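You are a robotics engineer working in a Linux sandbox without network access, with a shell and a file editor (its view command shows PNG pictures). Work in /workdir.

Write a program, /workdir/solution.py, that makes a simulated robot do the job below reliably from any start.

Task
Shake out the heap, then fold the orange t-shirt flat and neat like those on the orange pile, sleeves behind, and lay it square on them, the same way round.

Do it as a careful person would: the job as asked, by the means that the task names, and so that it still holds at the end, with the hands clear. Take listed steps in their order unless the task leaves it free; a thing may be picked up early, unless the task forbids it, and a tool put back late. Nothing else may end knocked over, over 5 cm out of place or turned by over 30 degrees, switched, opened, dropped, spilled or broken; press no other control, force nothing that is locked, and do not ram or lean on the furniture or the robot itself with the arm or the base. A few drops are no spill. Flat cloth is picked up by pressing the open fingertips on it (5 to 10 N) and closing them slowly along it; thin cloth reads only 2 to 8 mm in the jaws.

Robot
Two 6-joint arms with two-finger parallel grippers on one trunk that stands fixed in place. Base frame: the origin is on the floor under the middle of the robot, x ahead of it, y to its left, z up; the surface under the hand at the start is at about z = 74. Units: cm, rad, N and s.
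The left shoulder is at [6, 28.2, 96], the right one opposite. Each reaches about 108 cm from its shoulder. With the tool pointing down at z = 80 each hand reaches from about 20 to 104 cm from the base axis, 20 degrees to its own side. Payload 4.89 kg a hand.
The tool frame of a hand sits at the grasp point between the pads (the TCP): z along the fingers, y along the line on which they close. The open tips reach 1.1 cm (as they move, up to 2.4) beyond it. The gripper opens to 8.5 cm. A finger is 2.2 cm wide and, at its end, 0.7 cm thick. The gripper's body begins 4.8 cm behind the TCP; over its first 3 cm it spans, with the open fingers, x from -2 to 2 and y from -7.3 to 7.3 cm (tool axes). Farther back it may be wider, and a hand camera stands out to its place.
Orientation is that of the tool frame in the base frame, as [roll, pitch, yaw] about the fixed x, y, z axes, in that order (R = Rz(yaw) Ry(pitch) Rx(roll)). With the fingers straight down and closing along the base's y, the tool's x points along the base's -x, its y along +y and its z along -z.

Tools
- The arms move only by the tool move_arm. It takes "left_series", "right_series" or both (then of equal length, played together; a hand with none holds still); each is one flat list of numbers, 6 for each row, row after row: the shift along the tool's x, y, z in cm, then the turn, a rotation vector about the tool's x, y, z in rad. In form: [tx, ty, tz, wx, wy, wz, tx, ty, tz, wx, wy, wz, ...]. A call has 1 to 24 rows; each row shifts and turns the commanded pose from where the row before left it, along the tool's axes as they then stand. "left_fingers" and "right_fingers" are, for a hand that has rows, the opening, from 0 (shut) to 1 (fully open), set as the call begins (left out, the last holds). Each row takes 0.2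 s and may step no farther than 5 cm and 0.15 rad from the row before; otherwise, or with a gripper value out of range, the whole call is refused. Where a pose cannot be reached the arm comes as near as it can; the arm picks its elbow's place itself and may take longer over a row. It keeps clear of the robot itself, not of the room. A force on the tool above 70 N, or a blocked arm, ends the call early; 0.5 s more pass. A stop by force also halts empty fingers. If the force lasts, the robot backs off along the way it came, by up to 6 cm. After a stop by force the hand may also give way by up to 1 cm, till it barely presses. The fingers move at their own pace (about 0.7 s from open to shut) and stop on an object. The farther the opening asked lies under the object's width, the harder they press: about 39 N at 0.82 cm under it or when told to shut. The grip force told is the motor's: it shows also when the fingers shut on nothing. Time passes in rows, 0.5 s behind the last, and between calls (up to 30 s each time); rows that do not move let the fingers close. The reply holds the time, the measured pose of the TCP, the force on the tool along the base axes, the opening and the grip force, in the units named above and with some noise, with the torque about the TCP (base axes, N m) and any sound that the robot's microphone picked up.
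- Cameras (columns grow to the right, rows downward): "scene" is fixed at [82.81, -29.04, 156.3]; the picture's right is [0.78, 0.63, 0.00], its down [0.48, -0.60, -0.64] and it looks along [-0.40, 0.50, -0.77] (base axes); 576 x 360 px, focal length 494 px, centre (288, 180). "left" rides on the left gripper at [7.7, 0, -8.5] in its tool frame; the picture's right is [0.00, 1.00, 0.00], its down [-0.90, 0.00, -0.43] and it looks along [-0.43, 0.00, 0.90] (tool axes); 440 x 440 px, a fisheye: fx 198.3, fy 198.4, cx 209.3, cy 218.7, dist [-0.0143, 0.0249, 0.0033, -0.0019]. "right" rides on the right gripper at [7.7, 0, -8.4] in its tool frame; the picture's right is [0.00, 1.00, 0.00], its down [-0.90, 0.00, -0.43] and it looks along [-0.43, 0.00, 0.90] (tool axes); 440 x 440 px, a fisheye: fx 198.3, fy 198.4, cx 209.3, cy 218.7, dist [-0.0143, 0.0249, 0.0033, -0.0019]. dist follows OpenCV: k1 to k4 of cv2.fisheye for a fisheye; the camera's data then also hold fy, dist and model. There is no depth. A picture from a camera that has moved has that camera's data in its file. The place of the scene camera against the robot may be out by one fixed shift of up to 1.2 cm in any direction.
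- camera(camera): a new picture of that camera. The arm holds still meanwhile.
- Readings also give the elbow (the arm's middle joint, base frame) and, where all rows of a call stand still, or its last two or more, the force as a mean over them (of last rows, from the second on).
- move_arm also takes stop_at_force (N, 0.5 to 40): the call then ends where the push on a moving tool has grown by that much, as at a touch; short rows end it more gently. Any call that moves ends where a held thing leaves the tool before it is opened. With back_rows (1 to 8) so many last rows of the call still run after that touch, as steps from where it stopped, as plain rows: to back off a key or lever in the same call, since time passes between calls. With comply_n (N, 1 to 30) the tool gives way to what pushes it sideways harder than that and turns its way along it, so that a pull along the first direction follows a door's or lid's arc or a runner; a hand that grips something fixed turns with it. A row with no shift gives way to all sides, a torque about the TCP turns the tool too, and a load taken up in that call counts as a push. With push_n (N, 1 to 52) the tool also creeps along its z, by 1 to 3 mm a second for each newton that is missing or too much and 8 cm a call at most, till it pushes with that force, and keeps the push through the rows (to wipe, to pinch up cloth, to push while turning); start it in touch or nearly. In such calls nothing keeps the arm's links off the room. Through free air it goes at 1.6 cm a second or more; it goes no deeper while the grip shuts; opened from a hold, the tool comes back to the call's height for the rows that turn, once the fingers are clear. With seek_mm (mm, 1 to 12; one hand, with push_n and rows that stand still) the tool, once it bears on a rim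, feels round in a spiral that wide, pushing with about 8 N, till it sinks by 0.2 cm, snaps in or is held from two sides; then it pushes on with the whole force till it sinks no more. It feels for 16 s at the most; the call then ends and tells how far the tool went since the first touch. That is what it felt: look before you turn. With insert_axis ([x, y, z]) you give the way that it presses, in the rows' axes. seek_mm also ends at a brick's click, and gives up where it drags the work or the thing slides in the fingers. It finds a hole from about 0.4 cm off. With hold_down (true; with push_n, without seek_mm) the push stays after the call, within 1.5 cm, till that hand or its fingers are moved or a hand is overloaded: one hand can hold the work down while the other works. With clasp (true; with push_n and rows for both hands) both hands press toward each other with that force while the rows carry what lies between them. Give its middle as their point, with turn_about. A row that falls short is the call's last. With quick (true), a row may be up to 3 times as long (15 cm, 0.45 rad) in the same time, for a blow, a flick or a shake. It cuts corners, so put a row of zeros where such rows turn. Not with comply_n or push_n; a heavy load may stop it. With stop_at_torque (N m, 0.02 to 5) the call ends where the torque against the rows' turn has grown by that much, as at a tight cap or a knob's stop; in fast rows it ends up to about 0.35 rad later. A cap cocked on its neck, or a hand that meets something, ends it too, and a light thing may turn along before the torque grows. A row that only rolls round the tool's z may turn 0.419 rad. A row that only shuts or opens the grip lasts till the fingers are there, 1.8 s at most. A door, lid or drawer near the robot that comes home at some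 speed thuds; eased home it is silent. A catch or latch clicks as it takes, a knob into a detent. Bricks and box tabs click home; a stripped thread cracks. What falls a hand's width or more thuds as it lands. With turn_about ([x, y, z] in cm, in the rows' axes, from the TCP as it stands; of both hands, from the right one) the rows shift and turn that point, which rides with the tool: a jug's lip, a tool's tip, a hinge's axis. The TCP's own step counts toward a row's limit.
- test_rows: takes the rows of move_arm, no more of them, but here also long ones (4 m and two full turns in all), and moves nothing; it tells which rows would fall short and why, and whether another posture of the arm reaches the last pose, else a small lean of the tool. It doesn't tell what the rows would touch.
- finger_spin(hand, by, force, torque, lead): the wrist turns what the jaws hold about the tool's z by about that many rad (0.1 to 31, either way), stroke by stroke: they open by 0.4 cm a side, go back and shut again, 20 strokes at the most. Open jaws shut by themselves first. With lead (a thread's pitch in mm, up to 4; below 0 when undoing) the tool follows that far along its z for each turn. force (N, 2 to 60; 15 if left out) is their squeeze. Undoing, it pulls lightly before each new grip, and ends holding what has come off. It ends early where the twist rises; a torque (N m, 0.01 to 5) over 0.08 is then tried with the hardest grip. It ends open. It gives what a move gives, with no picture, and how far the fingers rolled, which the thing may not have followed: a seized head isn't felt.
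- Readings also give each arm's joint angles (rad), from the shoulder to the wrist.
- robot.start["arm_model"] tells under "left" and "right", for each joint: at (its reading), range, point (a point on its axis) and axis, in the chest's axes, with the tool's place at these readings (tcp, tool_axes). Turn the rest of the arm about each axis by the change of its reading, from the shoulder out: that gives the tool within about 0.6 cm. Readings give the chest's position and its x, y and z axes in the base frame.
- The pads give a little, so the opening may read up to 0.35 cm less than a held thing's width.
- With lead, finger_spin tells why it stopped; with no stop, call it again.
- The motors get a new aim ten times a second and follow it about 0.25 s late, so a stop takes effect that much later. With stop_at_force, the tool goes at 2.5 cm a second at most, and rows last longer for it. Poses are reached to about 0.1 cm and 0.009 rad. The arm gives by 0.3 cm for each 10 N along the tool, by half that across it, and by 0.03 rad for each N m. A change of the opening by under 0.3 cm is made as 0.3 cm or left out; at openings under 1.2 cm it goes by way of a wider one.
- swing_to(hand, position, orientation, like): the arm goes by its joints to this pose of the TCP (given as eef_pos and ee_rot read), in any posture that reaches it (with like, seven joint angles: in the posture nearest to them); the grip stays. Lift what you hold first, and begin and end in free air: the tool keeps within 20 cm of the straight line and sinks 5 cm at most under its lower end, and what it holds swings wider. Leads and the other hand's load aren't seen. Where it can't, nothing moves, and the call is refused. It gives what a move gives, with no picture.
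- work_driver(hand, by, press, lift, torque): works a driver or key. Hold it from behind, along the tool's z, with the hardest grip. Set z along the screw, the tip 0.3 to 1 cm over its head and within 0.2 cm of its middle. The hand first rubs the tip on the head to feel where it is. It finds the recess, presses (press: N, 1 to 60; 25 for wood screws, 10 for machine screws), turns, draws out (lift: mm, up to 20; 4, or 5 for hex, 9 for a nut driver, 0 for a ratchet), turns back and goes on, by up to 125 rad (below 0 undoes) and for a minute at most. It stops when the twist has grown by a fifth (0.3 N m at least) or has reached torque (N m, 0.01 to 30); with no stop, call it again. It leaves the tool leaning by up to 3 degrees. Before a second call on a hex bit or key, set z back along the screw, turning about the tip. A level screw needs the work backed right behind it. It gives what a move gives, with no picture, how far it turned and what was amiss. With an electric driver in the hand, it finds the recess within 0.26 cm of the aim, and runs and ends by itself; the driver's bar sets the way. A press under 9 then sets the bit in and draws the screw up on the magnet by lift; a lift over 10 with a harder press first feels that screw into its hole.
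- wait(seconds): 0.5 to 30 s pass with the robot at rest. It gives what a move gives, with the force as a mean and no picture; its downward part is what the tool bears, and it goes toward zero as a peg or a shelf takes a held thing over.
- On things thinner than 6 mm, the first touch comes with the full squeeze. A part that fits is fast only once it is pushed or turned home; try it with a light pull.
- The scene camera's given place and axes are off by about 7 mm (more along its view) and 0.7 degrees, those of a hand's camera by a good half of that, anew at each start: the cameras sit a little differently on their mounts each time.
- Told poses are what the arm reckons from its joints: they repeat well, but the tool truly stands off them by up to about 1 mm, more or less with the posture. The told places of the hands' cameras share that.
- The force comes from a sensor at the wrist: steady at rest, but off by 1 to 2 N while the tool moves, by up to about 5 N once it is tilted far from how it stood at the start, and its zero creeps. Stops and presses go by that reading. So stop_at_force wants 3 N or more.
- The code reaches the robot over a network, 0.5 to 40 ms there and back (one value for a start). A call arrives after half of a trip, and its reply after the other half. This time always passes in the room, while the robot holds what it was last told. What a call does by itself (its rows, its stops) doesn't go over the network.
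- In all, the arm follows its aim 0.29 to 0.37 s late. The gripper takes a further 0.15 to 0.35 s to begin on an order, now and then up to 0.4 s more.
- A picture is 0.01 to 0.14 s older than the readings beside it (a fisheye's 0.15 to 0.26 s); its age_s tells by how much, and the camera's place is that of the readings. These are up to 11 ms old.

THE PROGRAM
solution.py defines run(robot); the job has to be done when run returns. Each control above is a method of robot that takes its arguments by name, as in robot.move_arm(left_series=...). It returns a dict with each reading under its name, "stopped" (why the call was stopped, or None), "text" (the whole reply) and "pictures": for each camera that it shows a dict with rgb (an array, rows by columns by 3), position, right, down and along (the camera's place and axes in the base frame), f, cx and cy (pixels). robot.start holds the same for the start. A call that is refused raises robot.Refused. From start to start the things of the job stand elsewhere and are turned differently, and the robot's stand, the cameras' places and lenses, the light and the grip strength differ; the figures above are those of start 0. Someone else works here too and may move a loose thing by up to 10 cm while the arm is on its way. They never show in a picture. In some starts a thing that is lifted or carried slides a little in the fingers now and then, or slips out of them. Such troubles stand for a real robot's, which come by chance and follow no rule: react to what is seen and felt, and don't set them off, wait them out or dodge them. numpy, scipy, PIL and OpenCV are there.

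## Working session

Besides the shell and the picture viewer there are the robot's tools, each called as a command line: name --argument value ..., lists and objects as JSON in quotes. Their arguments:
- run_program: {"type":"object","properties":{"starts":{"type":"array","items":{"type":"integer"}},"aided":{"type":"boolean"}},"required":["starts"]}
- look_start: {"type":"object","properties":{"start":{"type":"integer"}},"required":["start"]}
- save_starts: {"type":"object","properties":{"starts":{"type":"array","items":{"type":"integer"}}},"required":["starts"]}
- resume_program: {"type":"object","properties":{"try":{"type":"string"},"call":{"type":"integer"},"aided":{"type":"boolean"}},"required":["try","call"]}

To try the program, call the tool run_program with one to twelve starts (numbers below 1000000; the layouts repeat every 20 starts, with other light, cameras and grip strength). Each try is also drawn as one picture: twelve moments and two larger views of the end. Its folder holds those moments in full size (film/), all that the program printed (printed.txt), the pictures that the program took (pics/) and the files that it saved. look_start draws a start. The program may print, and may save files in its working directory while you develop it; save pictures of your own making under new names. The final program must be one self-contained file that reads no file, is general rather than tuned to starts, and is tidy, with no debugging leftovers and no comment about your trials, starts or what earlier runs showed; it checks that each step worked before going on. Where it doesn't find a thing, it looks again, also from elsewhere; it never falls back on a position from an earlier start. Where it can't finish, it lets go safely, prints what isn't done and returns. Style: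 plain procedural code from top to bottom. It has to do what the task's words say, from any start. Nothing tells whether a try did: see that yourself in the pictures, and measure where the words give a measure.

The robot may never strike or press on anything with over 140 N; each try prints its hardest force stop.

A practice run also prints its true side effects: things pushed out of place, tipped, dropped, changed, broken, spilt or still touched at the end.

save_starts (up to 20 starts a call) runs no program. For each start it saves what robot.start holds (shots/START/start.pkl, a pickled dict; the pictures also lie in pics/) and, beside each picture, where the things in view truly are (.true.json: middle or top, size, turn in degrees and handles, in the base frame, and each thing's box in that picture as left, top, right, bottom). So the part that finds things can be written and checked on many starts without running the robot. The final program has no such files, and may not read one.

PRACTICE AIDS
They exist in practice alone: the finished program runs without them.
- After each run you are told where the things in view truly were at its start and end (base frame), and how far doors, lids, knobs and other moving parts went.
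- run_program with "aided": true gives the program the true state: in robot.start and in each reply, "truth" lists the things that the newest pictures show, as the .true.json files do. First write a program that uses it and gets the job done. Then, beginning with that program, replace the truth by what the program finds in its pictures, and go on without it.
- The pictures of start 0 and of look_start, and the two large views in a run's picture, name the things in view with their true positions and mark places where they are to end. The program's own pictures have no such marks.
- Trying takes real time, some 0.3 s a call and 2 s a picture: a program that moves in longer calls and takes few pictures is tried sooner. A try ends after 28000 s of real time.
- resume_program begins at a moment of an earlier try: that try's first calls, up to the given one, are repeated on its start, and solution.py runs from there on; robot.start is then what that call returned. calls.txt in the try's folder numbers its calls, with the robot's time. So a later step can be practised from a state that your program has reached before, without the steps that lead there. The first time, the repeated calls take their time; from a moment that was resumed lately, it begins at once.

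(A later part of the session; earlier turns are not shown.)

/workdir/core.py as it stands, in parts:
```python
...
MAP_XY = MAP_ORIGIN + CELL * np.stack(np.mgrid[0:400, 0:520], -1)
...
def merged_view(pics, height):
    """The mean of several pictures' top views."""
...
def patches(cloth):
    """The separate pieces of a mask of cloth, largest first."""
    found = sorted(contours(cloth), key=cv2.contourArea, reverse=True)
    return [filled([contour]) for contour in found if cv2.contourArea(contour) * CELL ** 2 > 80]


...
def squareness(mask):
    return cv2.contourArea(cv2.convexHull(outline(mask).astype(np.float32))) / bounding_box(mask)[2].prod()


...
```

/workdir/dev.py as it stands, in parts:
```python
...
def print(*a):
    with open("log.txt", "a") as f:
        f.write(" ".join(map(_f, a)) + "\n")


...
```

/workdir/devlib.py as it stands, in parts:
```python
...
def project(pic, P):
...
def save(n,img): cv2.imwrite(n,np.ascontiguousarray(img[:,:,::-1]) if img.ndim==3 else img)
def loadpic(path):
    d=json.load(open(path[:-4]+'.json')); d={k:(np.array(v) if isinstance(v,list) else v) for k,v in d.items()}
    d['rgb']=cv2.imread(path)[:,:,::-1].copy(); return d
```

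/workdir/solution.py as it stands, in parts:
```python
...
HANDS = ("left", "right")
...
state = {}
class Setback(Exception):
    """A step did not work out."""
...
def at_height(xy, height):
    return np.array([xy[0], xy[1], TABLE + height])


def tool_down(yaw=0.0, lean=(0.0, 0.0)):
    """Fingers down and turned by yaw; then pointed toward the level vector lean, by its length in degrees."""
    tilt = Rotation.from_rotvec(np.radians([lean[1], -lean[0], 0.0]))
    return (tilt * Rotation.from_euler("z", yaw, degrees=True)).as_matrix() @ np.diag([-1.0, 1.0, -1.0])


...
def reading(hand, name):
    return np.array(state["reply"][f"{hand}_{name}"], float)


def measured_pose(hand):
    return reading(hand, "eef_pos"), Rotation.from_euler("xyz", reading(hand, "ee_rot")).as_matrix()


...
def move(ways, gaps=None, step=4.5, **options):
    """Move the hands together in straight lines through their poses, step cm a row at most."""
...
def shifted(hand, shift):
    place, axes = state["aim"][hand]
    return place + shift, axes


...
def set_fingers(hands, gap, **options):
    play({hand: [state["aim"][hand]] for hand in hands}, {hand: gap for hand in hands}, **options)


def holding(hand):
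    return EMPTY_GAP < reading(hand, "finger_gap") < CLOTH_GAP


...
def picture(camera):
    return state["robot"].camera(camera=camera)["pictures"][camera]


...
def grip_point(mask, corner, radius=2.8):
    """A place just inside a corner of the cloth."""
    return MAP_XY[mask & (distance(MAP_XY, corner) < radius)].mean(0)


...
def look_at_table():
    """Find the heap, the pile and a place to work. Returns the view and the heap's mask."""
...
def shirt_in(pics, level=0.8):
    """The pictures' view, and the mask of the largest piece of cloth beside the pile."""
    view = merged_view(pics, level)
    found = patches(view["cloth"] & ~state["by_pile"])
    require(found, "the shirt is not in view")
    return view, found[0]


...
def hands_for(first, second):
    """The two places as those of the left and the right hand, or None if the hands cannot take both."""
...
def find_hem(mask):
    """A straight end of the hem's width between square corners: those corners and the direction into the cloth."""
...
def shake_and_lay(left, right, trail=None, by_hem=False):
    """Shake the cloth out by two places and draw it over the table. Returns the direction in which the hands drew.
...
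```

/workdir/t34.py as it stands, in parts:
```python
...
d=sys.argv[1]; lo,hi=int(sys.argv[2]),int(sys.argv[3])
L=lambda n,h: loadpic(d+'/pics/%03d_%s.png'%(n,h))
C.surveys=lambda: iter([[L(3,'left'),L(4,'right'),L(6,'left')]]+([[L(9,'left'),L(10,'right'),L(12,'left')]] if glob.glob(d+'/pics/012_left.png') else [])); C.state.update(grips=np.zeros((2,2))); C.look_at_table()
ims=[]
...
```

View /workdir/viz/z.png

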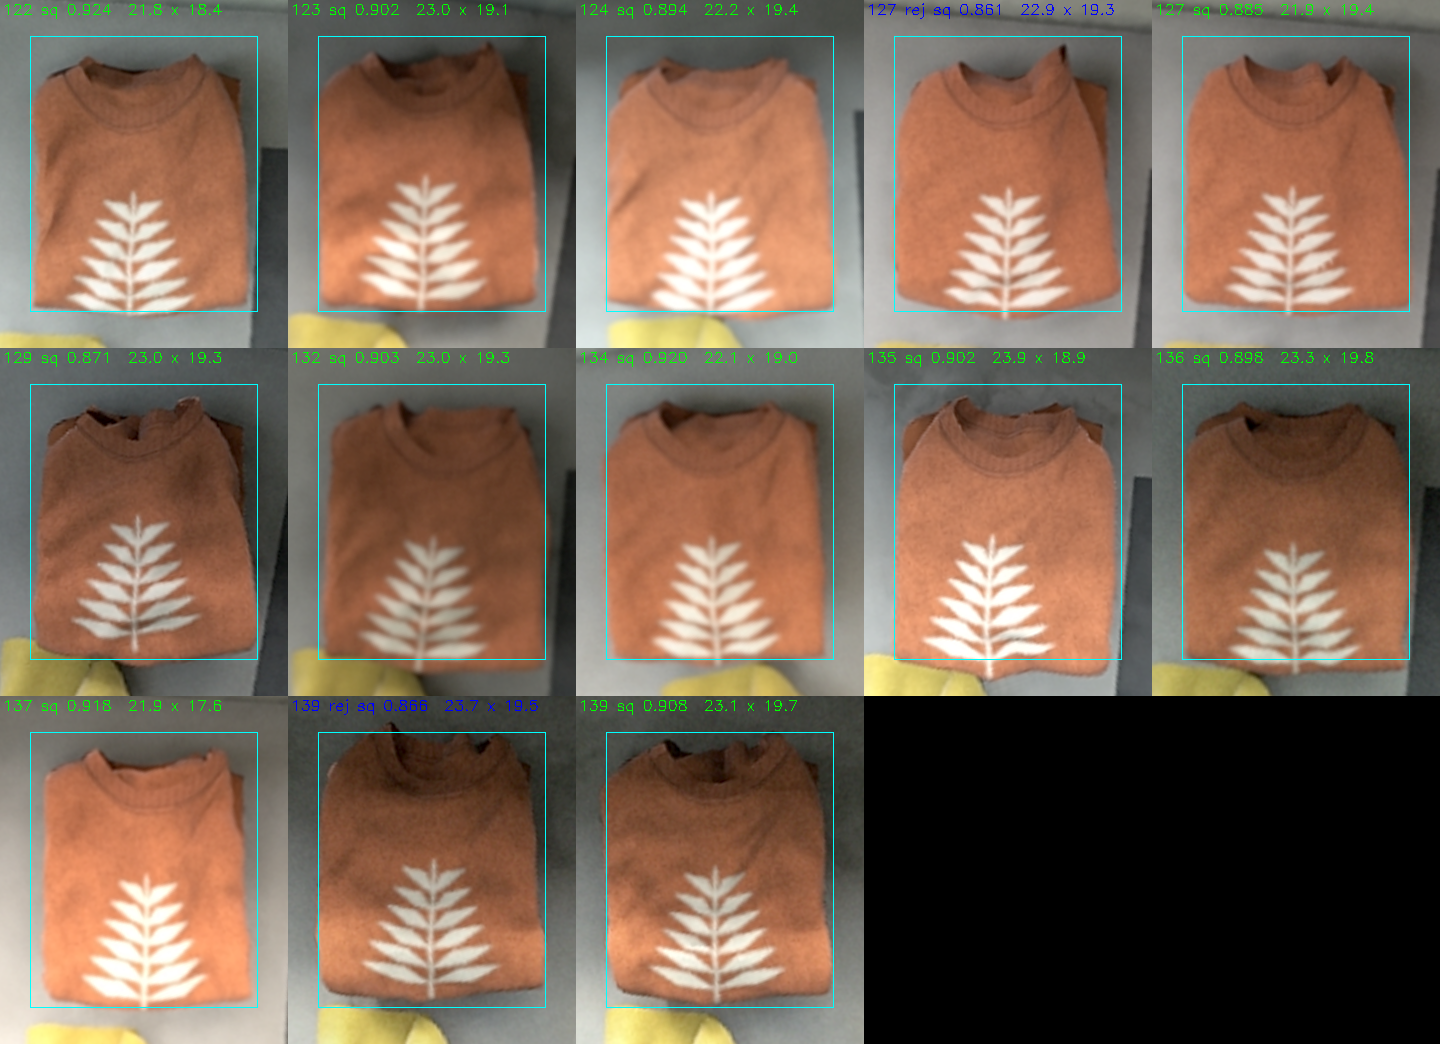

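```bash
cd /workdir; ls runs/045_start133/pics | head -30; cat > t35.py <<'E'
import sys,glob,cv2,numpy as np,core as C
from devlib import *
d=sys.argv[1]
L=lambda n,h: loadpic(d+'/pics/%03d_%s.png'%(n,h))
ims=[]
for a in eval(sys.argv[2]):
    pics=[L(a,'left'),L(a+1,'right'),L(a+3,'left')]
    v=C.merged_view(pics,2.0)
    ps=C.patches(v['cloth'])
    print(a,[(round(p.sum()*C.CELL**2),round(C.squareness(p),3),C.MAP_XY[p].mean(0).round(1)) for p in ps])
    m=(v['cloth']*200+v['seen']*40).astype(np.uint8)[::-1,::-1]
    m=cv2.resize(np.dstack([m]*3),(572,440))
    ims.append(np.hstack([p['rgb'] for p in pics[::2]]+[m]))
save('viz/z.png',np.vstack(ims))
E
python3 t35.py runs/045_start133 "[3,9]"
```

```text
000_left.json
000_left.png
000_right.json
000_right.png
000_scene.json
000_scene.png
003_left.json
003_left.png
004_right.json
004_right.png
006_left.json
006_left.png
010_left.json
010_left.png
011_right.json
011_right.png
013_left.json
013_left.png
040_left.json
040_left.png
041_right.json
041_right.png
043_left.json
043_left.png
061_left.json
061_left.png
062_right.json
062_right.png
079_left.json
079_left.png
3 [(311, np.float64(0.856), array([87. , 46.9])), (276, np.float64(0.786), array([54.4,  0.1]))]Traceback (most recent call last):
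  File "/workdir/t35.py", line 7, in <module>
    pics=[L(a,'left'),L(a+1,'right'),L(a+3,'left')]
          ~^^^^^^^^^^
  File "/workdir/t35.py", line 4, in <lambda>
    L=lambda n,h: loadpic(d+'/pics/%03d_%s.png'%(n,h))
                  ~~~~~~~^^^^^^^^^^^^^^^^^^^^^^^^^^^^^
  File "/workdir/devlib.py", line 28, in loadpic
    d=json.load(open(path[:-4]+'.json')); d={k:(np.array(v) if isinstance(v,list) else v) for k,v in d.items()}
                ~~~~^^^^^^^^^^^^^^^^^^^
FileNotFoundError: [Errno 2] No such file or directory: 'runs/045_start133/pics/009_left.json'
```

View /workdir/viz/z.png

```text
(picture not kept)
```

```bash
cd /workdir; for s in 122 133 124; do echo == $s; ls runs/045_start$s/pics | grep png | head -24 | tr '\n' ' '; echo; grep camera runs/045_start$s/calls.txt | head -21 | cut -d' ' -f1 | tr '\n' ' '; echo; done; cat runs/045_start133/pics/010_left.json; echo; cat runs/045_start133/pics/003_left.json; python3 t35.py runs/045_start133 "[3,10]"
```

```text
== 122
000_left.png 000_right.png 000_scene.png 003_left.png 004_right.png 006_left.png 031_left.png 032_right.png 048_left.png 049_right.png 067_left.png 068_right.png 080_left.png 081_right.png 094_left.png 095_right.png 099_left.png 102_left.png 136_left.png 140_left.png 143_left.png 
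3 4 6 25 26 39 40 53 54 64 65 75 76 79 82 110 113 116 
== 133
000_left.png 000_right.png 000_scene.png 003_left.png 004_right.png 006_left.png 010_left.png 011_right.png 013_left.png 040_left.png 041_right.png 043_left.png 061_left.png 062_right.png 079_left.png 080_right.png 100_left.png 101_right.png 117_left.png 118_right.png 134_left.png 135_right.png 150_left.png 151_right.png 
3 4 6 9 10 12 33 34 36 50 51 64 65 80 81 94 95 109 110 123 124 
== 124
000_left.png 000_right.png 000_scene.png 003_left.png 004_right.png 007_left.png 033_left.png 034_right.png 051_left.png 052_right.png 071_left.png 072_right.png 088_left.png 089_right.png 106_left.png 107_right.png 125_left.png 126_right.png 138_left.png 139_right.png 150_left.png 151_right.png 161_left.png 162_right.png 
3 4 6 27 28 41 42 57 58 71 72 85 86 101 102 112 113 123 124 133 134 
{"position": [62.71, 34.0, 122.36], "right": [0.0026, 1.0, 0.0017], "down": [0.9009, -0.003, 0.434], "along": [0.434, 0.0004, -0.9009], "f": 198.3, "cx": 209.3, "cy": 218.7, "fy": 198.4, "dist": [-0.0143, 0.0249, 0.0033, -0.0019], "model": "fisheye", "age_s": 0.219}
{"position": [56.78, 20.96, 126.36], "right": [-0.0009, 1.0, -0.0005], "down": [0.9024, 0.001, 0.431], "along": [0.431, 0.0, -0.9024], "f": 198.3, "cx": 209.3, "cy": 218.7, "fy": 198.4, "dist": [-0.0143, 0.0249, 0.0033, -0.0019], "model": "fisheye", "age_s": 0.217}3 [(311, np.float64(0.856), array([87. , 46.9])), (276, np.float64(0.786), array([54.4,  0.1]))]
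10 [(347, np.float64(0.885), array([87.5, 47.1])), (303, np.float64(0.796), array([54.5,  0. ]))]
```

View /workdir/viz/z.png

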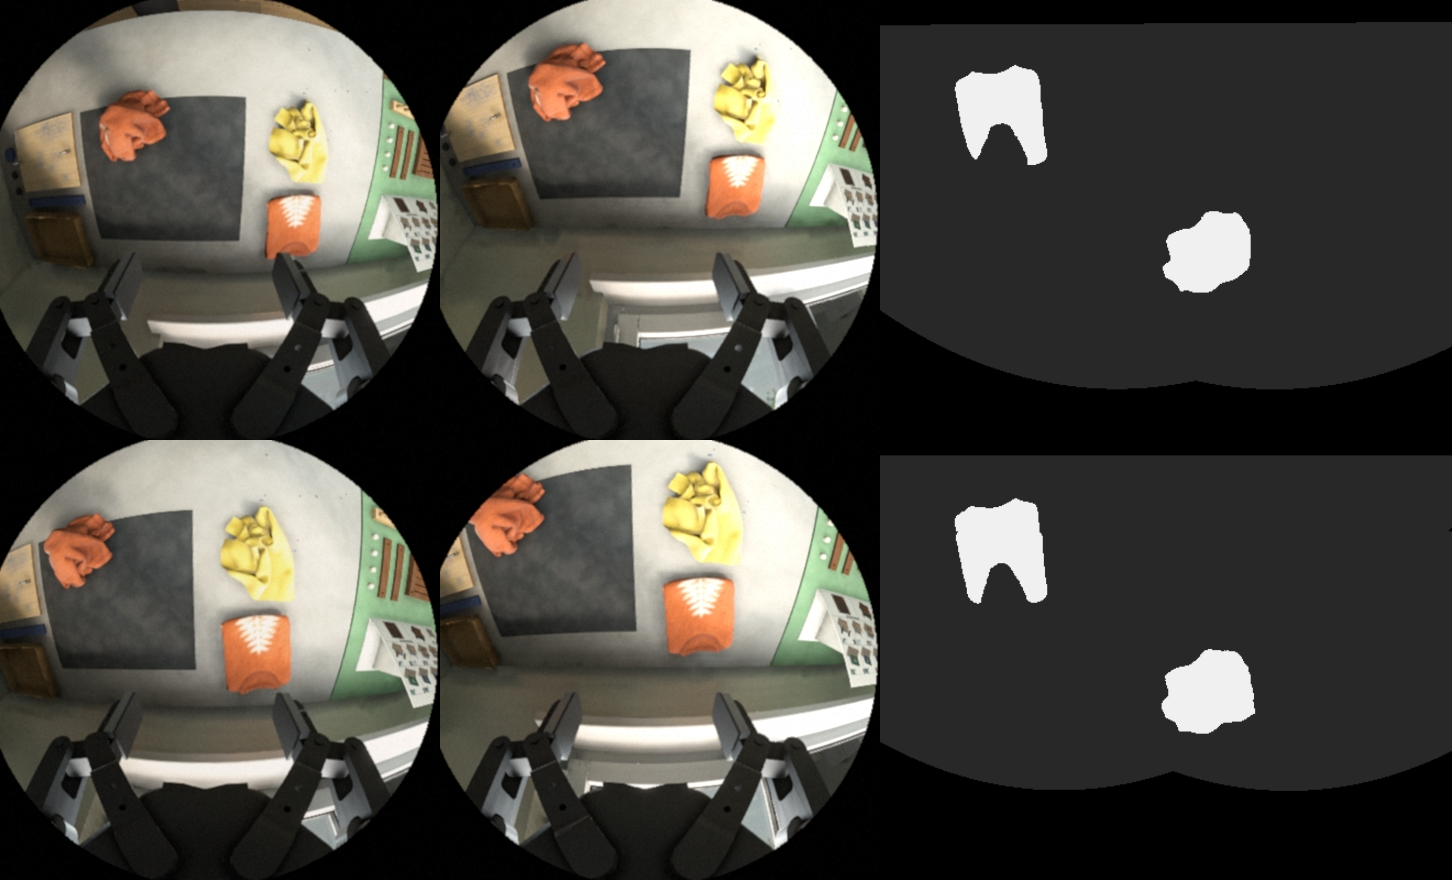

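```bash
cd /workdir; sed -i "s/L(9,'left'),L(10,'right'),L(12,'left')/L(10,'left'),L(11,'right'),L(13,'left')/; s/012_left/013_left/" t34.py; python3 t34.py runs/045_start133 0 900; python3 -c "
from PIL import Image; print(Image.open('viz/z.png').size)"
```

```text
(1424, 1000)
```

View /workdir/viz/z.png

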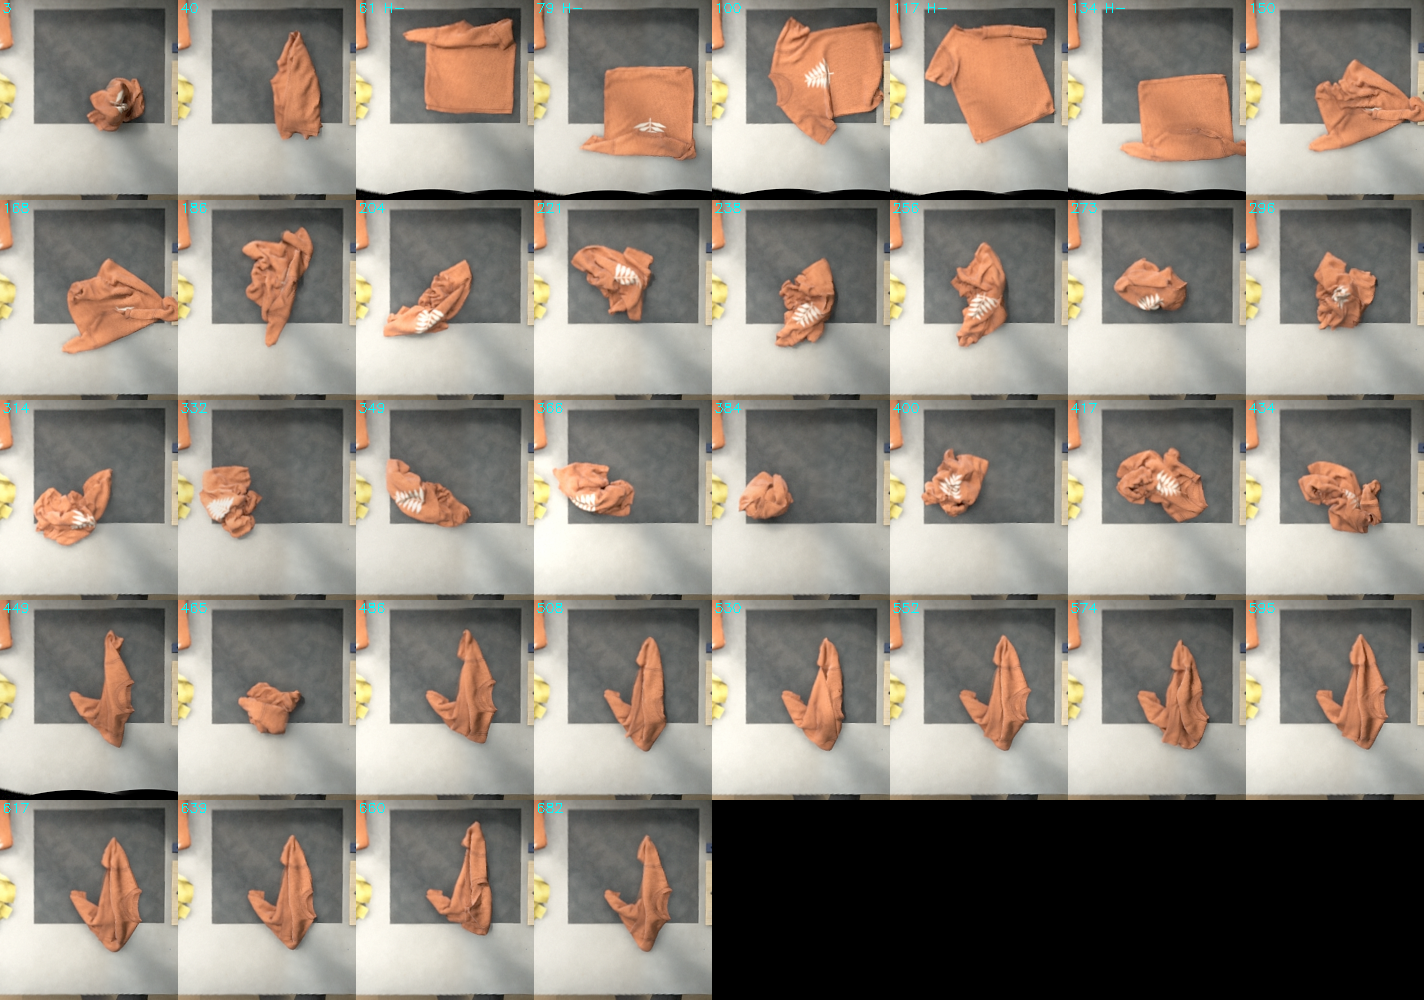

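```bash
cd /workdir; ls runs/045_start133/film; cat > t36.py <<'E'
import sys,glob,cv2,numpy as np,core as C
from devlib import *
d=sys.argv[1]
L=lambda n,h: loadpic(d+'/pics/%03d_%s.png'%(n,h))
ims=[]
for n in eval(sys.argv[2]):
    p=L(n+1,'right'); g=0.2
    X,Y=np.meshgrid(np.arange(88,28,-g),np.arange(30,-40,-g),indexing='ij')
    px,seen=C.project(p,np.dstack([X,Y,np.full(X.shape,75.0)])); im=cv2.remap(p['rgb'],px,None,cv2.INTER_CUBIC)
    im=(255*np.clip(im/255,0,1)**0.7).astype(np.uint8)
    cv2.putText(im,str(n),(2,12),0,0.45,(0,255,255),1); ims.append(im)
n=4
while len(ims)%n: ims.append(ims[0]*0)
save('viz/z.png',np.vstack([np.hstack(ims[i:i+n]) for i in range(0,len(ims),n)]))
E
python3 t36.py runs/045_start133 "[100,117,134,150,168,186,204,434,449,465,486,508]"; python3 - <<'E'
import re
L=[l.split() for l in open('/workdir/runs/045_start133/calls.txt')]
t=0;out=[]
for n,tt,_,k in L[95:330]:
    tt=float(tt); out.append(('C' if k=='camera' else '%s:%.1f'%(n,tt-t))); t=tt
s=' '.join(out[1:]); print(re.sub(r'C C( \S+ C)?','LOOK\n',s))
E
```

```text
00_0s.png
01_35s.png
02_75s.png
03_111s.png
04_166s.png
05_243s.png
06_338s.png
07_470s.png
08_651s.png
09_764s.png
10_895s.png
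11_1047s.png
97:1.4 98:5.6 99:3.2 100:0.9 101:0.8 102:0.9 103:2.4 104:4.4 105:2.1 106:0.8 107:1.7 108:0.8 LOOK
 111:2.1 112:1.4 113:5.7 114:1.9 115:1.5 116:1.0 117:1.0 118:1.5 119:1.0 120:1.1 121:1.8 122:0.8 LOOK
 127:2.7 128:6.7 129:3.0 130:1.4 131:1.9 132:1.0 133:1.0 134:2.1 135:1.0 136:1.1 137:2.3 138:1.7 LOOK
 143:2.4 144:6.5 145:5.7 146:2.3 147:1.4 148:1.1 149:1.0 150:1.4 151:1.1 152:1.0 153:2.1 154:0.8 LOOK
 159:2.3 160:6.7 161:1.7 162:2.8 163:1.4 164:1.1 165:1.0 166:1.4 167:1.1 168:1.0 169:2.1 170:0.8 LOOK
 175:2.4 176:6.8 177:1.6 178:2.6 179:1.4 180:1.1 181:1.0 182:2.5 183:1.0 184:1.0 185:2.1 186:0.9 LOOK
 191:2.3 192:6.8 193:3.1 194:2.8 195:1.6 196:1.1 197:1.0 198:2.1 199:1.0 200:1.0 201:2.1 202:0.8 LOOK
 207:2.6 208:6.8 209:5.6 210:2.2 211:2.5 212:1.0 213:1.0 214:1.5 215:1.0 216:1.0 217:2.1 218:0.9 LOOK
 223:2.6 224:6.8 225:1.6 226:2.6 227:2.3 228:1.0 229:1.1 230:2.0 231:1.1 232:1.0 233:2.4 234:1.7 LOOK
 239:2.7 240:6.5 241:5.7 242:2.5 243:1.6 244:1.1 245:1.0 246:2.7 247:3.2 248:3.7 249:1.6 250:1.2 251:0.9 252:1.0 253:1.0 254:2.1 255:0.8 LOOK
 260:2.9 261:2.3 262:5.6 263:2.5 264:1.4 265:1.1 266:1.0 267:1.8 268:1.4 269:1.1 270:1.0 271:1.9 272:0.8 LOOK
 277:2.3 278:1.4 279:2.7 280:3.5 281:1.5 282:1.0 283:1.0 284:2.3 285:1.7 286:1.0 287:1.0 288:2.1 289:0.9 LOOK
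 294:2.3 295:1.4 296:5.7 297:2.7 298:1.5 299:1.0 300:1.0 301:1.5 302:1.0 303:1.0 304:1.7 305:0.8 LOOK
 310:2.3 311:1.5 312:1.8 313:2.8 314:1.4 315:1.0 316:1.1 317:1.4 318:1.0 319:1.1 320:2.0 321:0.9 LOOK
 326:3.2 327:2.3 328:5.6 329:3.1 330:1.4
```

View /workdir/viz/z.png

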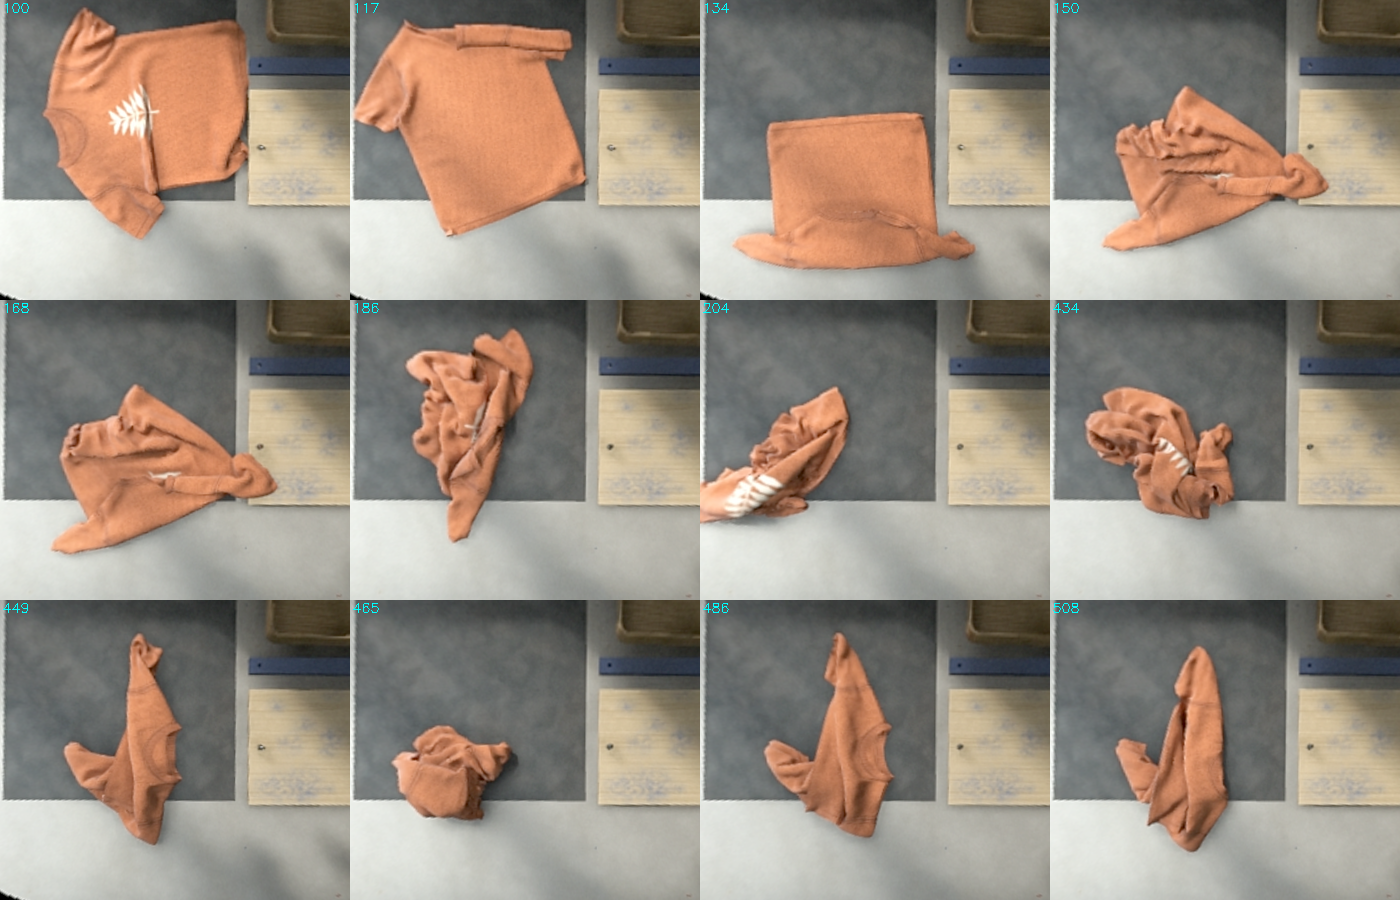

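```bash
cd /workdir; python3 - <<'E'
import re,glob
for d in sorted(glob.glob('runs/045_start*')):
    L=[l.split() for l in open(d+'/calls.txt')]
    t=0;dur=[];prev=None;seq=[]
    ds=[]
    for n,tt,_,k in L:
        tt=float(tt); ds.append((k,tt-t)); t=tt
    # third move after a look
    for i in range(len(ds)-4):
        if ds[i][0]=='camera' and all(ds[i+j][0]!='camera' for j in (1,2,3,4)):
            seq.append('%.1f/%.1f'%(ds[i+2][1],ds[i+3][1]))
    print(d[-3:],' '.join(seq[:16]))
E
cat dev.py | head -120; cat build.py
```

```text
122 1.4/5.6 1.5/3.0 2.3/5.7 1.4/5.7 1.4/5.7 1.7/1.4
123 1.5/5.6 1.5/5.7 1.4/5.7 1.5/1.9 1.4/5.7 1.5/5.6 1.4/1.7 1.4/2.7 1.6/1.5
124 1.5/1.7 1.5/5.7 1.5/2.1 1.4/5.7 1.5/5.7 1.5/5.7 1.5/5.7 1.5/2.9 1.1/1.0 6.4/5.6 2.4/5.7 1.5/5.7 1.6/5.7 1.5/5.7 1.5/3.1 6.7/2.4
127 1.4/2.1 1.4/1.9 1.4/1.7 1.4/5.7 1.4/1.7 1.5/5.6 1.7/1.5 1.1/1.3 5.0/5.7 1.6/3.1 1.5/1.7 1.5/2.9 2.3/5.7 1.4/5.7 1.5/5.7 1.4/5.7
129 1.4/5.7 1.4/5.7 1.4/5.7 1.5/1.5 1.4/2.3 1.5/1.5 1.0/1.1 5.0/5.7 6.7/1.4 1.4/2.7 1.4/5.7 1.4/1.5 1.5/5.6 1.5/3.0 1.5/5.6 1.4/5.7
132 1.5/3.6 1.4/5.6 1.4/3.0 1.4/5.7 2.5/2.2 1.1/1.0 6.5/5.6 1.4/1.8 2.3/3.0 1.4/5.7 1.4/5.6 1.4/5.6 1.4/2.4 1.4/5.6 1.8/1.5
133 1.4/2.1 1.6/2.2 1.5/2.0 1.4/5.7 2.4/5.6 1.4/5.6 1.4/5.7 6.7/3.0 6.5/5.7 6.7/1.7 6.8/1.6 6.8/3.1 6.8/5.6 6.8/1.6 6.5/5.7 2.3/5.6
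134 1.5/5.7 1.5/5.7 1.5/5.7 1.5/5.7 2.6/2.3 1.6/1.5
135 1.5/3.1 1.5/3.1 1.5/5.7 1.5/5.7 1.5/2.1 1.5/3.3 1.1/1.1 6.5/2.2 2.4/5.6 1.5/2.1 1.5/2.7 2.5/2.9 1.5/5.6 1.5/5.6 6.7/5.7 1.5/3.7
136 1.5/5.7 1.4/2.7 1.5/5.7 1.5/5.7 1.5/5.7 1.7/1.5
137 1.4/2.8 1.4/1.8 1.5/5.6 1.5/2.6 1.4/5.7 1.5/2.4 1.7/1.5
139 1.4/5.7 1.4/5.7 1.5/5.6 1.5/5.6 1.4/2.4 1.8/1.5 1.0/1.0 4.9/5.7 1.5/2.8 1.4/2.0 2.4/5.6 1.4/5.7 1.4/5.6 2.3/5.6 1.5/5.6 1.5/2.0


# ======== dev hooks
import builtins as _b, traceback as _tb


def _f(x):
    if isinstance(x, np.ndarray):
        return "mask%.0f" % (x.sum() * CELL ** 2) if x.dtype == bool else "[" + " ".join("%.2f" % v for v in x.ravel()[:6]) + "]"
    if isinstance(x, (float, np.floating)):
        return "%.2f" % x
    if isinstance(x, dict):
        return "{}"
    if isinstance(x, (tuple, list)):
        return "(" + ", ".join(map(_f, x)) + ")"
    return str(x)


def print(*a):
    with open("log.txt", "a") as f:
        f.write(" ".join(map(_f, a)) + "\n")


def trace(tag):
    r = state["reply"]
    print(" ", tag, "t=%.1f" % r["time"], "call", state.get("calls", 0), *["%s %s F%s gap %.2f" % (h[0], r[h + "_eef_pos"], r[h + "_wrist_force"], r[h + "_finger_gap"]) for h in HANDS])
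    for t in r.get("truth") or []:
        if t["name"] == "orange t-shirt" and tag not in ("pinch",):
            print("      ", str(t["own_corners"]), "neck", str(t["neck"]), "open", t["lies_open"], "top", t["top_z"])
        if tag == "check_on_pile" and "orange" in t["name"]:
            print("TRUTH", repr(t))


def _wrap(name, traced=False, shown=True):
    inner = globals()[name]

    def outer(*a, **k):
        out = inner(*a, **k)
        if shown:
            print(name, "->", out)
        if traced:
            trace(name)
        if FORCE.pop(name, None):
            raise Setback("forced after " + name)
        return out
    globals()[name] = outer


for _n in ("fit_outline", "find_hem", "face_up", "choose_grips", "top_height", "find_work_place", "measure_pile", "print_tip", "stretch", "press_on", "bounding_box"):
    if _n != "bounding_box":
        _wrap(_n)
for _n in ("pinch", "hang_up", "shake", "draw_in", "fetch", "take_packet", "lay_on_pile", "pat_flat", "measure_folded_side", "measure_strip", "measure_packet"):
    _wrap(_n, True, False)
_wrap("shirt_in", True)
_require, _play, _picture, _run = require, play, picture, run
FORCE = {}


def require(condition, trouble):
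    import sys
    fr = sys._getframe(1)
    if fr.f_code.co_name.startswith(("measure_", "check_on", "fold_second")):
        print("  check", fr.f_code.co_name, bool(condition), *[k + "=" + _f(v) for k, v in fr.f_locals.items() if k in ("size", "length", "extent", "hem_edge", "tip", "off", "height")],
              *([fr.f_locals["local"].min(0), fr.f_locals["local"].max(0)] if fr.f_code.co_name == "check_on_pile" and "local" in fr.f_locals else []))
    _require(condition, trouble)


def play(tracks, gaps=None, **options):
    try:
        state["calls"] = state.get("calls", 0) + (len(next(iter(tracks.values()))) + 23) // 24
        _play(tracks, gaps, **options)
    finally:
        notes = [l[:230] for l in state["reply"].get("text", "").split("\n") if "out of reach" in l or "stopped" in l or "sound" in l or "heard" in l]
        if notes:
            import sys
            print("NOTE", [sys._getframe(i).f_code.co_name for i in (2, 3)], notes)
            trace("note")


def picture(camera):
    state["calls"] = state.get("calls", 0) + 1
    return _picture(camera)


def run(robot):
    key = KEYS.get(round(float(robot.start["pictures"]["scene"]["position"][0]), 2), 0) if "scene" in robot.start.get("pictures", {}) else 0
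    for options in VARIANTS:
        globals().update(options[key % len(options)])
        print("variant", str(options[key % len(options)]))
    try:
        _run(robot)
    except Exception:
        print("CRASH", _tb.format_exc()[-900:])


_check = check_on_pile


def dev_views(middle):
    move({"left": [(at_height((min(middle[0] - 7, 84), middle[1] - 3.3), 30), tool_down(-155))]}, {"left": FULL_GAP}, step=10)
    move({"left": [state["aim"]["left"]]})
    picture("left")
    move({"left": [state["aim"]["left"]]})
    trace("check_on_pile")
    away = (at_height((min(middle[0] - 12, 76), middle[1] - 42), 30), tool_down())
    move({"left": [(at_height((66, middle[1] + 6), 32), tool_down())], "right": [away]}, step=10)
    move({"right": [(at_height((min(middle[0] - 3, 85), middle[1] - 30), 9), tool_down(90, (0, 50)))]}, step=9)
    move({"right": [state["aim"]["right"]]})
    picture("right")
    move({"right": [away]}, step=10)


def check_on_pile(middle, axes, size, tip):
    failed = None
    try:
        _check(middle, axes, size, tip)
    except Setback as e:
        failed = e
    print("PILE", middle, axes[0], size, state["pile_height"])
    if SIDE_VIEW:
"""build.py main.py start... : solution.py with KEYS = {scene x: index in the list}"""
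import sys, pickle
keys={round(float(pickle.load(open(f'shots/{s}/start.pkl','rb'))['pictures']['scene']['position'][0]),2):i for i,s in enumerate(sys.argv[2:])}
assert len(keys)==len(sys.argv[2:])
open('solution.py','w').write(open('core.py').read()+open('dev.py').read()+f'\nKEYS = {keys}\n'+open(sys.argv[1]).read())
```

```bash
cd /workdir
python3 - <<'E'
import numpy as np, core as C
from devlib import *
d='runs/045_start133'
L=lambda n,h: loadpic(d+'/pics/%03d_%s.png'%(n,h))
C.surveys=lambda: iter([[L(10,'left'),L(11,'right'),L(13,'left')]]); C.state.update(grips=np.zeros((2,2))); C.look_at_table()
print(C.state['work'],C.state['pile'])
v,mask=C.shirt_in([L(134,'left'),L(135,'right')])
p,q,i=C.find_hem(mask)
g=C.hands_for(*(C.grip_point(mask,c)+0.8*i for c in (p,q)))
print(repr(g),repr(i))
E
python3 - <<'E'
import pickle
s=pickle.load(open('/workdir/shots/0/start.pkl','rb')); print([k for k in s])
E
cat shots/13/pics/*left*.true.json 2>/dev/null | head -c 1500; ls shots | tr '\n' ' '
```

```text
[60.  2.] [87.5369937  47.12934293]
(array([61.28571382, 14.85707114]), array([ 63.2307438 , -13.01839878])) array([-0.9977097 , -0.06764134])
['stopped', 'text', 'time', 'left_eef_pos', 'left_ee_rot', 'left_wrist_force', 'left_torque', 'left_finger_gap', 'left_grasp_force', 'left_joint angles', 'left_elbow', 'right_eef_pos', 'right_ee_rot', 'right_wrist_force', 'right_torque', 'right_finger_gap', 'right_grasp_force', 'right_joint angles', 'right_elbow', 'chest position', 'chest axes', 'pictures', 'arm_model']
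{"time_s": 0.0, "things": [{"name": "orange t-shirt", "centre": [54.1, 0.5, 77.6], "corners": [[45.3, 7.0, 76.7], [51.2, -8.9, 74.4], [63.4, -6.0, 74.5], [57.0, 10.0, 74.4]], "top_z": 86.4, "own_corners": [[60.2, 0.8, 74.4], [54.5, 0.2, 74.3], [50.8, 9.8, 74.3], [58.5, -6.5, 74.3]], "lies_open": 0.19, "neck": [45.8, 1.9, 74.2], "box": [56, 103, 143, 192]}, {"name": "clamp board", "centre": [58.5, -33.5, 76.9], "size": [29.0, 23.0, 5.8], "yaw": -90.0, "tilt": 0, "foot_top_z": [74.0, 79.8], "box": [-15, 127, 68, 214]}, {"name": "blue clamp bar", "centre": [74.7, -33.5, 74.7], "size": [29.0, 3.2, 1.4], "yaw": -90.0, "tilt": 0, "foot_top_z": [74.0, 75.4], "box": [9, 220, 64, 231]}, {"name": "yellow napkin", "centre": [57.4, 45.8, 76.1], "corners": [[45.5, 47.3, 74.1], [51.9, 38.5, 75.2], [69.8, 45.1, 74.1], [69.3, 56.1, 74.1]], "top_z": 80.5, "own_corners": [[53.3, 51.2, 74.0], [49.5, 39.9, 75.0], [55.0, 38.0, 74.1], [69.3, 56.1, 74.1]], "lies_open": 0.26, "box": [251, 105, 327, 211]}, {"name": "black knob nut", "centre": [63.0, -52.7, 74.8], "size": [3.2, 3.2, 1.7], "yaw": 90.0, "tilt": 0, "foot_top_z": [74.0, 75.7], "box": [-8, 191, -1, 201]}, {"name": "black knob nut", "centre": [69.5, -52.7, 74.8], "size": [3.2, 3.2, 1.7], "yaw": 90.0, "tilt": 0, "foot_top_z": [74.0, 75.7], "box": [-2, 208, 4, 217]}, {"name": "round blue block", "centre": [55.0, -53.5, 74.8], "size": [5.4, 5.4, 1.6], "yaw": 90.0, "tilt": 0, "foot_top_z": [74.0, 75.6], "box": [-17, 166, -4, 185]}, {"name": "sh0 1 10 11 12 13 14 15 16 17 18 19 2 20 21 22 23 24 25 26 27 28 29 3 30 31 32 33 34 35 36 37 38 39 4 40 41 42 43 44 45 46 47 48 49 5 50 51 52 53 54 55 56 57 58 59 6 7 8 9 
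```

```bash
cd /workdir; cat > d1.py <<'E'


def show(tag):
    r = state["reply"]
    print(tag, "t=%.1f" % r["time"], *["| %s %s F%s gap %.2f" % (h[0], r[h + "_eef_pos"], r[h + "_wrist_force"], r[h + "_finger_gap"]) for h in HANDS], r["stopped"])


_play, _travel = play, travel


def play(tracks, gaps=None, **options):
    try:
        _play(tracks, gaps, **options)
    finally:
        show(str(options))
        if state.get("verbose"):
            print("   ", [l[:260] for l in state["reply"]["text"].split("\n") if not l.startswith(("left_", "right_", "chest", "time"))])
            picture("scene")


def travel(poses, gaps=None):
    if state.pop("skip", False):
        state["aim"].update(poses)
    else:
        _travel(poses, gaps)


def run(robot):
    state.update(robot=robot, reply=robot.start, lifts=0, grips=np.zeros((2, 2)), work=np.array([60., 2.]), skip=True, verbose=True)
    state.update(aim={hand: measured_pose(hand) for hand in HANDS})
    show("start")
    try:
        shake_and_lay(np.array([61.28571382, 14.85707114]), np.array([63.2307438, -13.01839878]), np.array([-0.9977097, -0.06764134]), True)
    except Setback as e:
        print("SETBACK", e)
E
cat core_v8.py d1.py > solution.py
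```

```text
(no output)
```

resume_program --try "045_start133" --call 111

```text
start 133: the program ran to its end; ended at 195 s after 6 calls; force stops 0; side effects: none; picture: runs/046_start133/film.png
truly, at the start (base frame, cm): orange t-shirt middle [54.1, 0.5, 77.6], its own corners (two of the hem, then the upper outer ends) [[60.2, 0.7, 74.4], [54.5, 0.2, 74.3], [50.8, 9.8, 74.3], [58.5, -6.6, 74.3]], the middle of its top edge [45.8, 1.9, 74.2], 19% lying open; clamp board middle [58.5, -33.5, 76.9], turned -90.0 degrees; blue clamp bar middle [74.7, -33.5, 74.7], turned -90.0 degrees; yellow napkin middle [57.4, 45.8, 76.1], its own corners [[53.3, 51.2, 74.0], [49.5, 39.9, 75.0], [55.0, 38.0, 74.1], [69.3, 56.1, 74.1]], 26% lying open; shallow wooden tray middle [89.5, -36.6, 76.2], turned -92.0 degrees; black knob nut middle [63.0, -52.7, 74.8], turned 90.0 degrees; black knob nut middle [69.5, -52.7, 74.8], turned 90.0 degrees; folded orange t-shirt middle [84.5, 46.9, 77.1], turned -82.0 degrees; round blue block middle [55.0, -53.5, 74.8], turned 90.0 degrees; folded orange t-shirt middle [85.6, 47.9, 75.0], turned -85.0 degrees
truly, at the end (base frame, cm): orange t-shirt middle [51.0, 0.4, 75.2], its own corners (two of the hem, then the upper outer ends) [[59.1, 8.9, 76.8], [62.5, 15.5, 74.9], [40.0, 19.8, 74.6], [49.3, -23.6, 75.4]], the middle of its top edge [52.3, 0.5, 74.8], 48% lying open; clamp board middle [58.5, -33.5, 76.9], turned -90.0 degrees; blue clamp bar middle [74.7, -33.5, 74.7], turned -90.0 degrees; yellow napkin middle [57.4, 45.8, 76.1], its own corners [[53.3, 51.2, 74.0], [49.5, 39.9, 75.0], [55.0, 38.0, 74.1], [69.3, 56.1, 74.1]], 26% lying open; shallow wooden tray middle [89.5, -36.6, 76.2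], turned -92.0 degrees
start t=186.5 | l [61.21, 15.19, 88.16] F[0.4, 0.0, 0.7] gap 4.23 | r [63.18, -13.37, 88.15] F[1.8, 0.2, 0.3] gap 4.21 None
{} t=187.9 | l [61.27, 15.11, 76.69] F[0.2, 0.0, 5.2] gap 4.29 | r [63.18, -13.32, 76.7] F[1.2, 1.4, 5.4] gap 4.23 None
    ["left joints allow a turn about the tool's z of: [1.745, -4.363]", "right joints allow a turn about the tool's z of: [4.363, -1.571]"]
{'push_n': 6} t=193.6 | l [61.1, 15.13, 76.9] F[-2.8, 1.4, 5.2] gap 0.32 | r [63.2, -13.33, 76.9] F[0.3, 0.6, 5.9] gap 0.49 None
    ["left joints allow a turn about the tool's z of: [1.745, -4.363]", "right joints allow a turn about the tool's z of: [4.363, -1.571]"]
{'quick': True} t=195.4 | l [58.95, 15.48, 98.92] F[1.1, 0.7, 0.3] gap 0.00 | r [60.34, -12.56, 98.75] F[2.0, 0.3, -0.3] gap 0.23 stopped in row 6 (left hand): the held thing left the tool; the commanded pose is now the measured one
    ["left joints allow a turn about the tool's z of: [1.571, -4.363]", "right joints allow a turn about the tool's z of: [4.538, -1.571]", 'stopped in row 6 (left hand): the held thing left the tool; the commanded pose is now the measured one']
SETBACK a move ended early (stopped in row 6 (left hand): the held thing left the tool; the commanded pose is now the measured one)
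```

View /workdir/runs/046_start133/film.png

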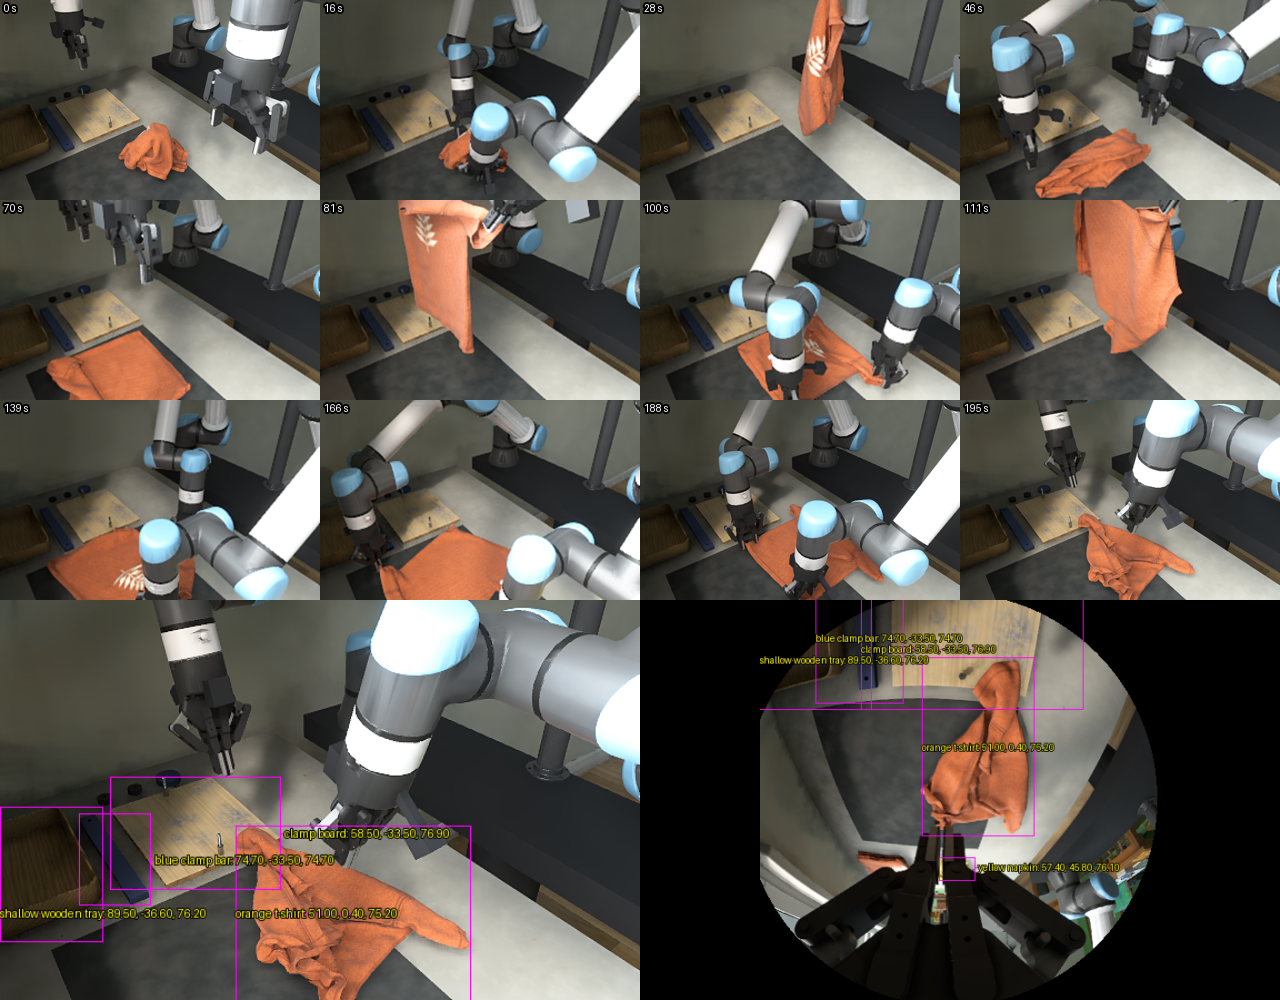

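```bash
cd /workdir; cat > dbase.py <<'E'


def show(tag):
    r = state["reply"]
    t = [t for t in r.get("truth") or [] if t["name"] == "orange t-shirt"]
    print(tag, "t=%.1f" % r["time"], *["| %s %s F%s gap %.2f" % (h[0], r[h + "_eef_pos"], r[h + "_wrist_force"], r[h + "_finger_gap"]) for h in state.get("shown", HANDS)], (r["stopped"] or "")[:60], t[0]["own_corners"][1] if t else "")


_play, _travel, _pinch = play, travel, pinch


def play(tracks, gaps=None, **options):
    try:
        _play(tracks, gaps, **options)
    finally:
        if state.get("verbose"):
            show(state["verbose"])


def travel(poses, gaps=None):
    if state.pop("skip", False):
        state["aim"].update(poses)
    else:
        _travel(poses, gaps)


def pinch(*a, **k):
    _pinch(*a, **k)
    if state.pop("halt", False):
        raise Setback("halt")


def begin(robot, halt=True):
    state.update(robot=robot, reply=robot.start, lifts=0, grips=np.zeros((2, 2)), work=np.array([60., 2.]), skip=True, halt=halt)
    state.update(aim={hand: measured_pose(hand) for hand in HANDS})
    with suppress(Setback):
        shake_and_lay(np.array([61.28571382, 14.85707114]), np.array([63.2307438, -13.01839878]), np.array([-0.9977097, -0.06764134]), True)
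E
cat > d2.py <<'E'


def step(hand, shift):
    with suppress(Setback):
        place, axes = state["aim"][hand]
        play({hand: [(place + shift, axes)] * 2})


def run(robot):
    begin(robot)
    set_fingers(["right"], 4.2)
    move({"right": [shifted("right", (0, -3, 10))]})
    move({"right": [(at_height((62, -8), 10), tool_down(90, (0, 45)))]}, step=9)
    state.update(verbose="up", shown=["left"])
    for i in range(6):
        step("left", (0, 0, 1.0))
        if reading("left", "wrist_force")[2] < -8 or not holding("left"):
            break
    picture("right"); picture("left")
    state["verbose"] = "down"
    step("left", (0, 0, -i - 0.5))
    state["verbose"] = "drag"
    for i in range(9):
        step("left", (-2.0, 0, 0))
        if not holding("left"):
            break
    picture("right"); picture("left")
E
cat core_v8.py dbase.py d2.py > solution.py
```

```text
(no output)
```

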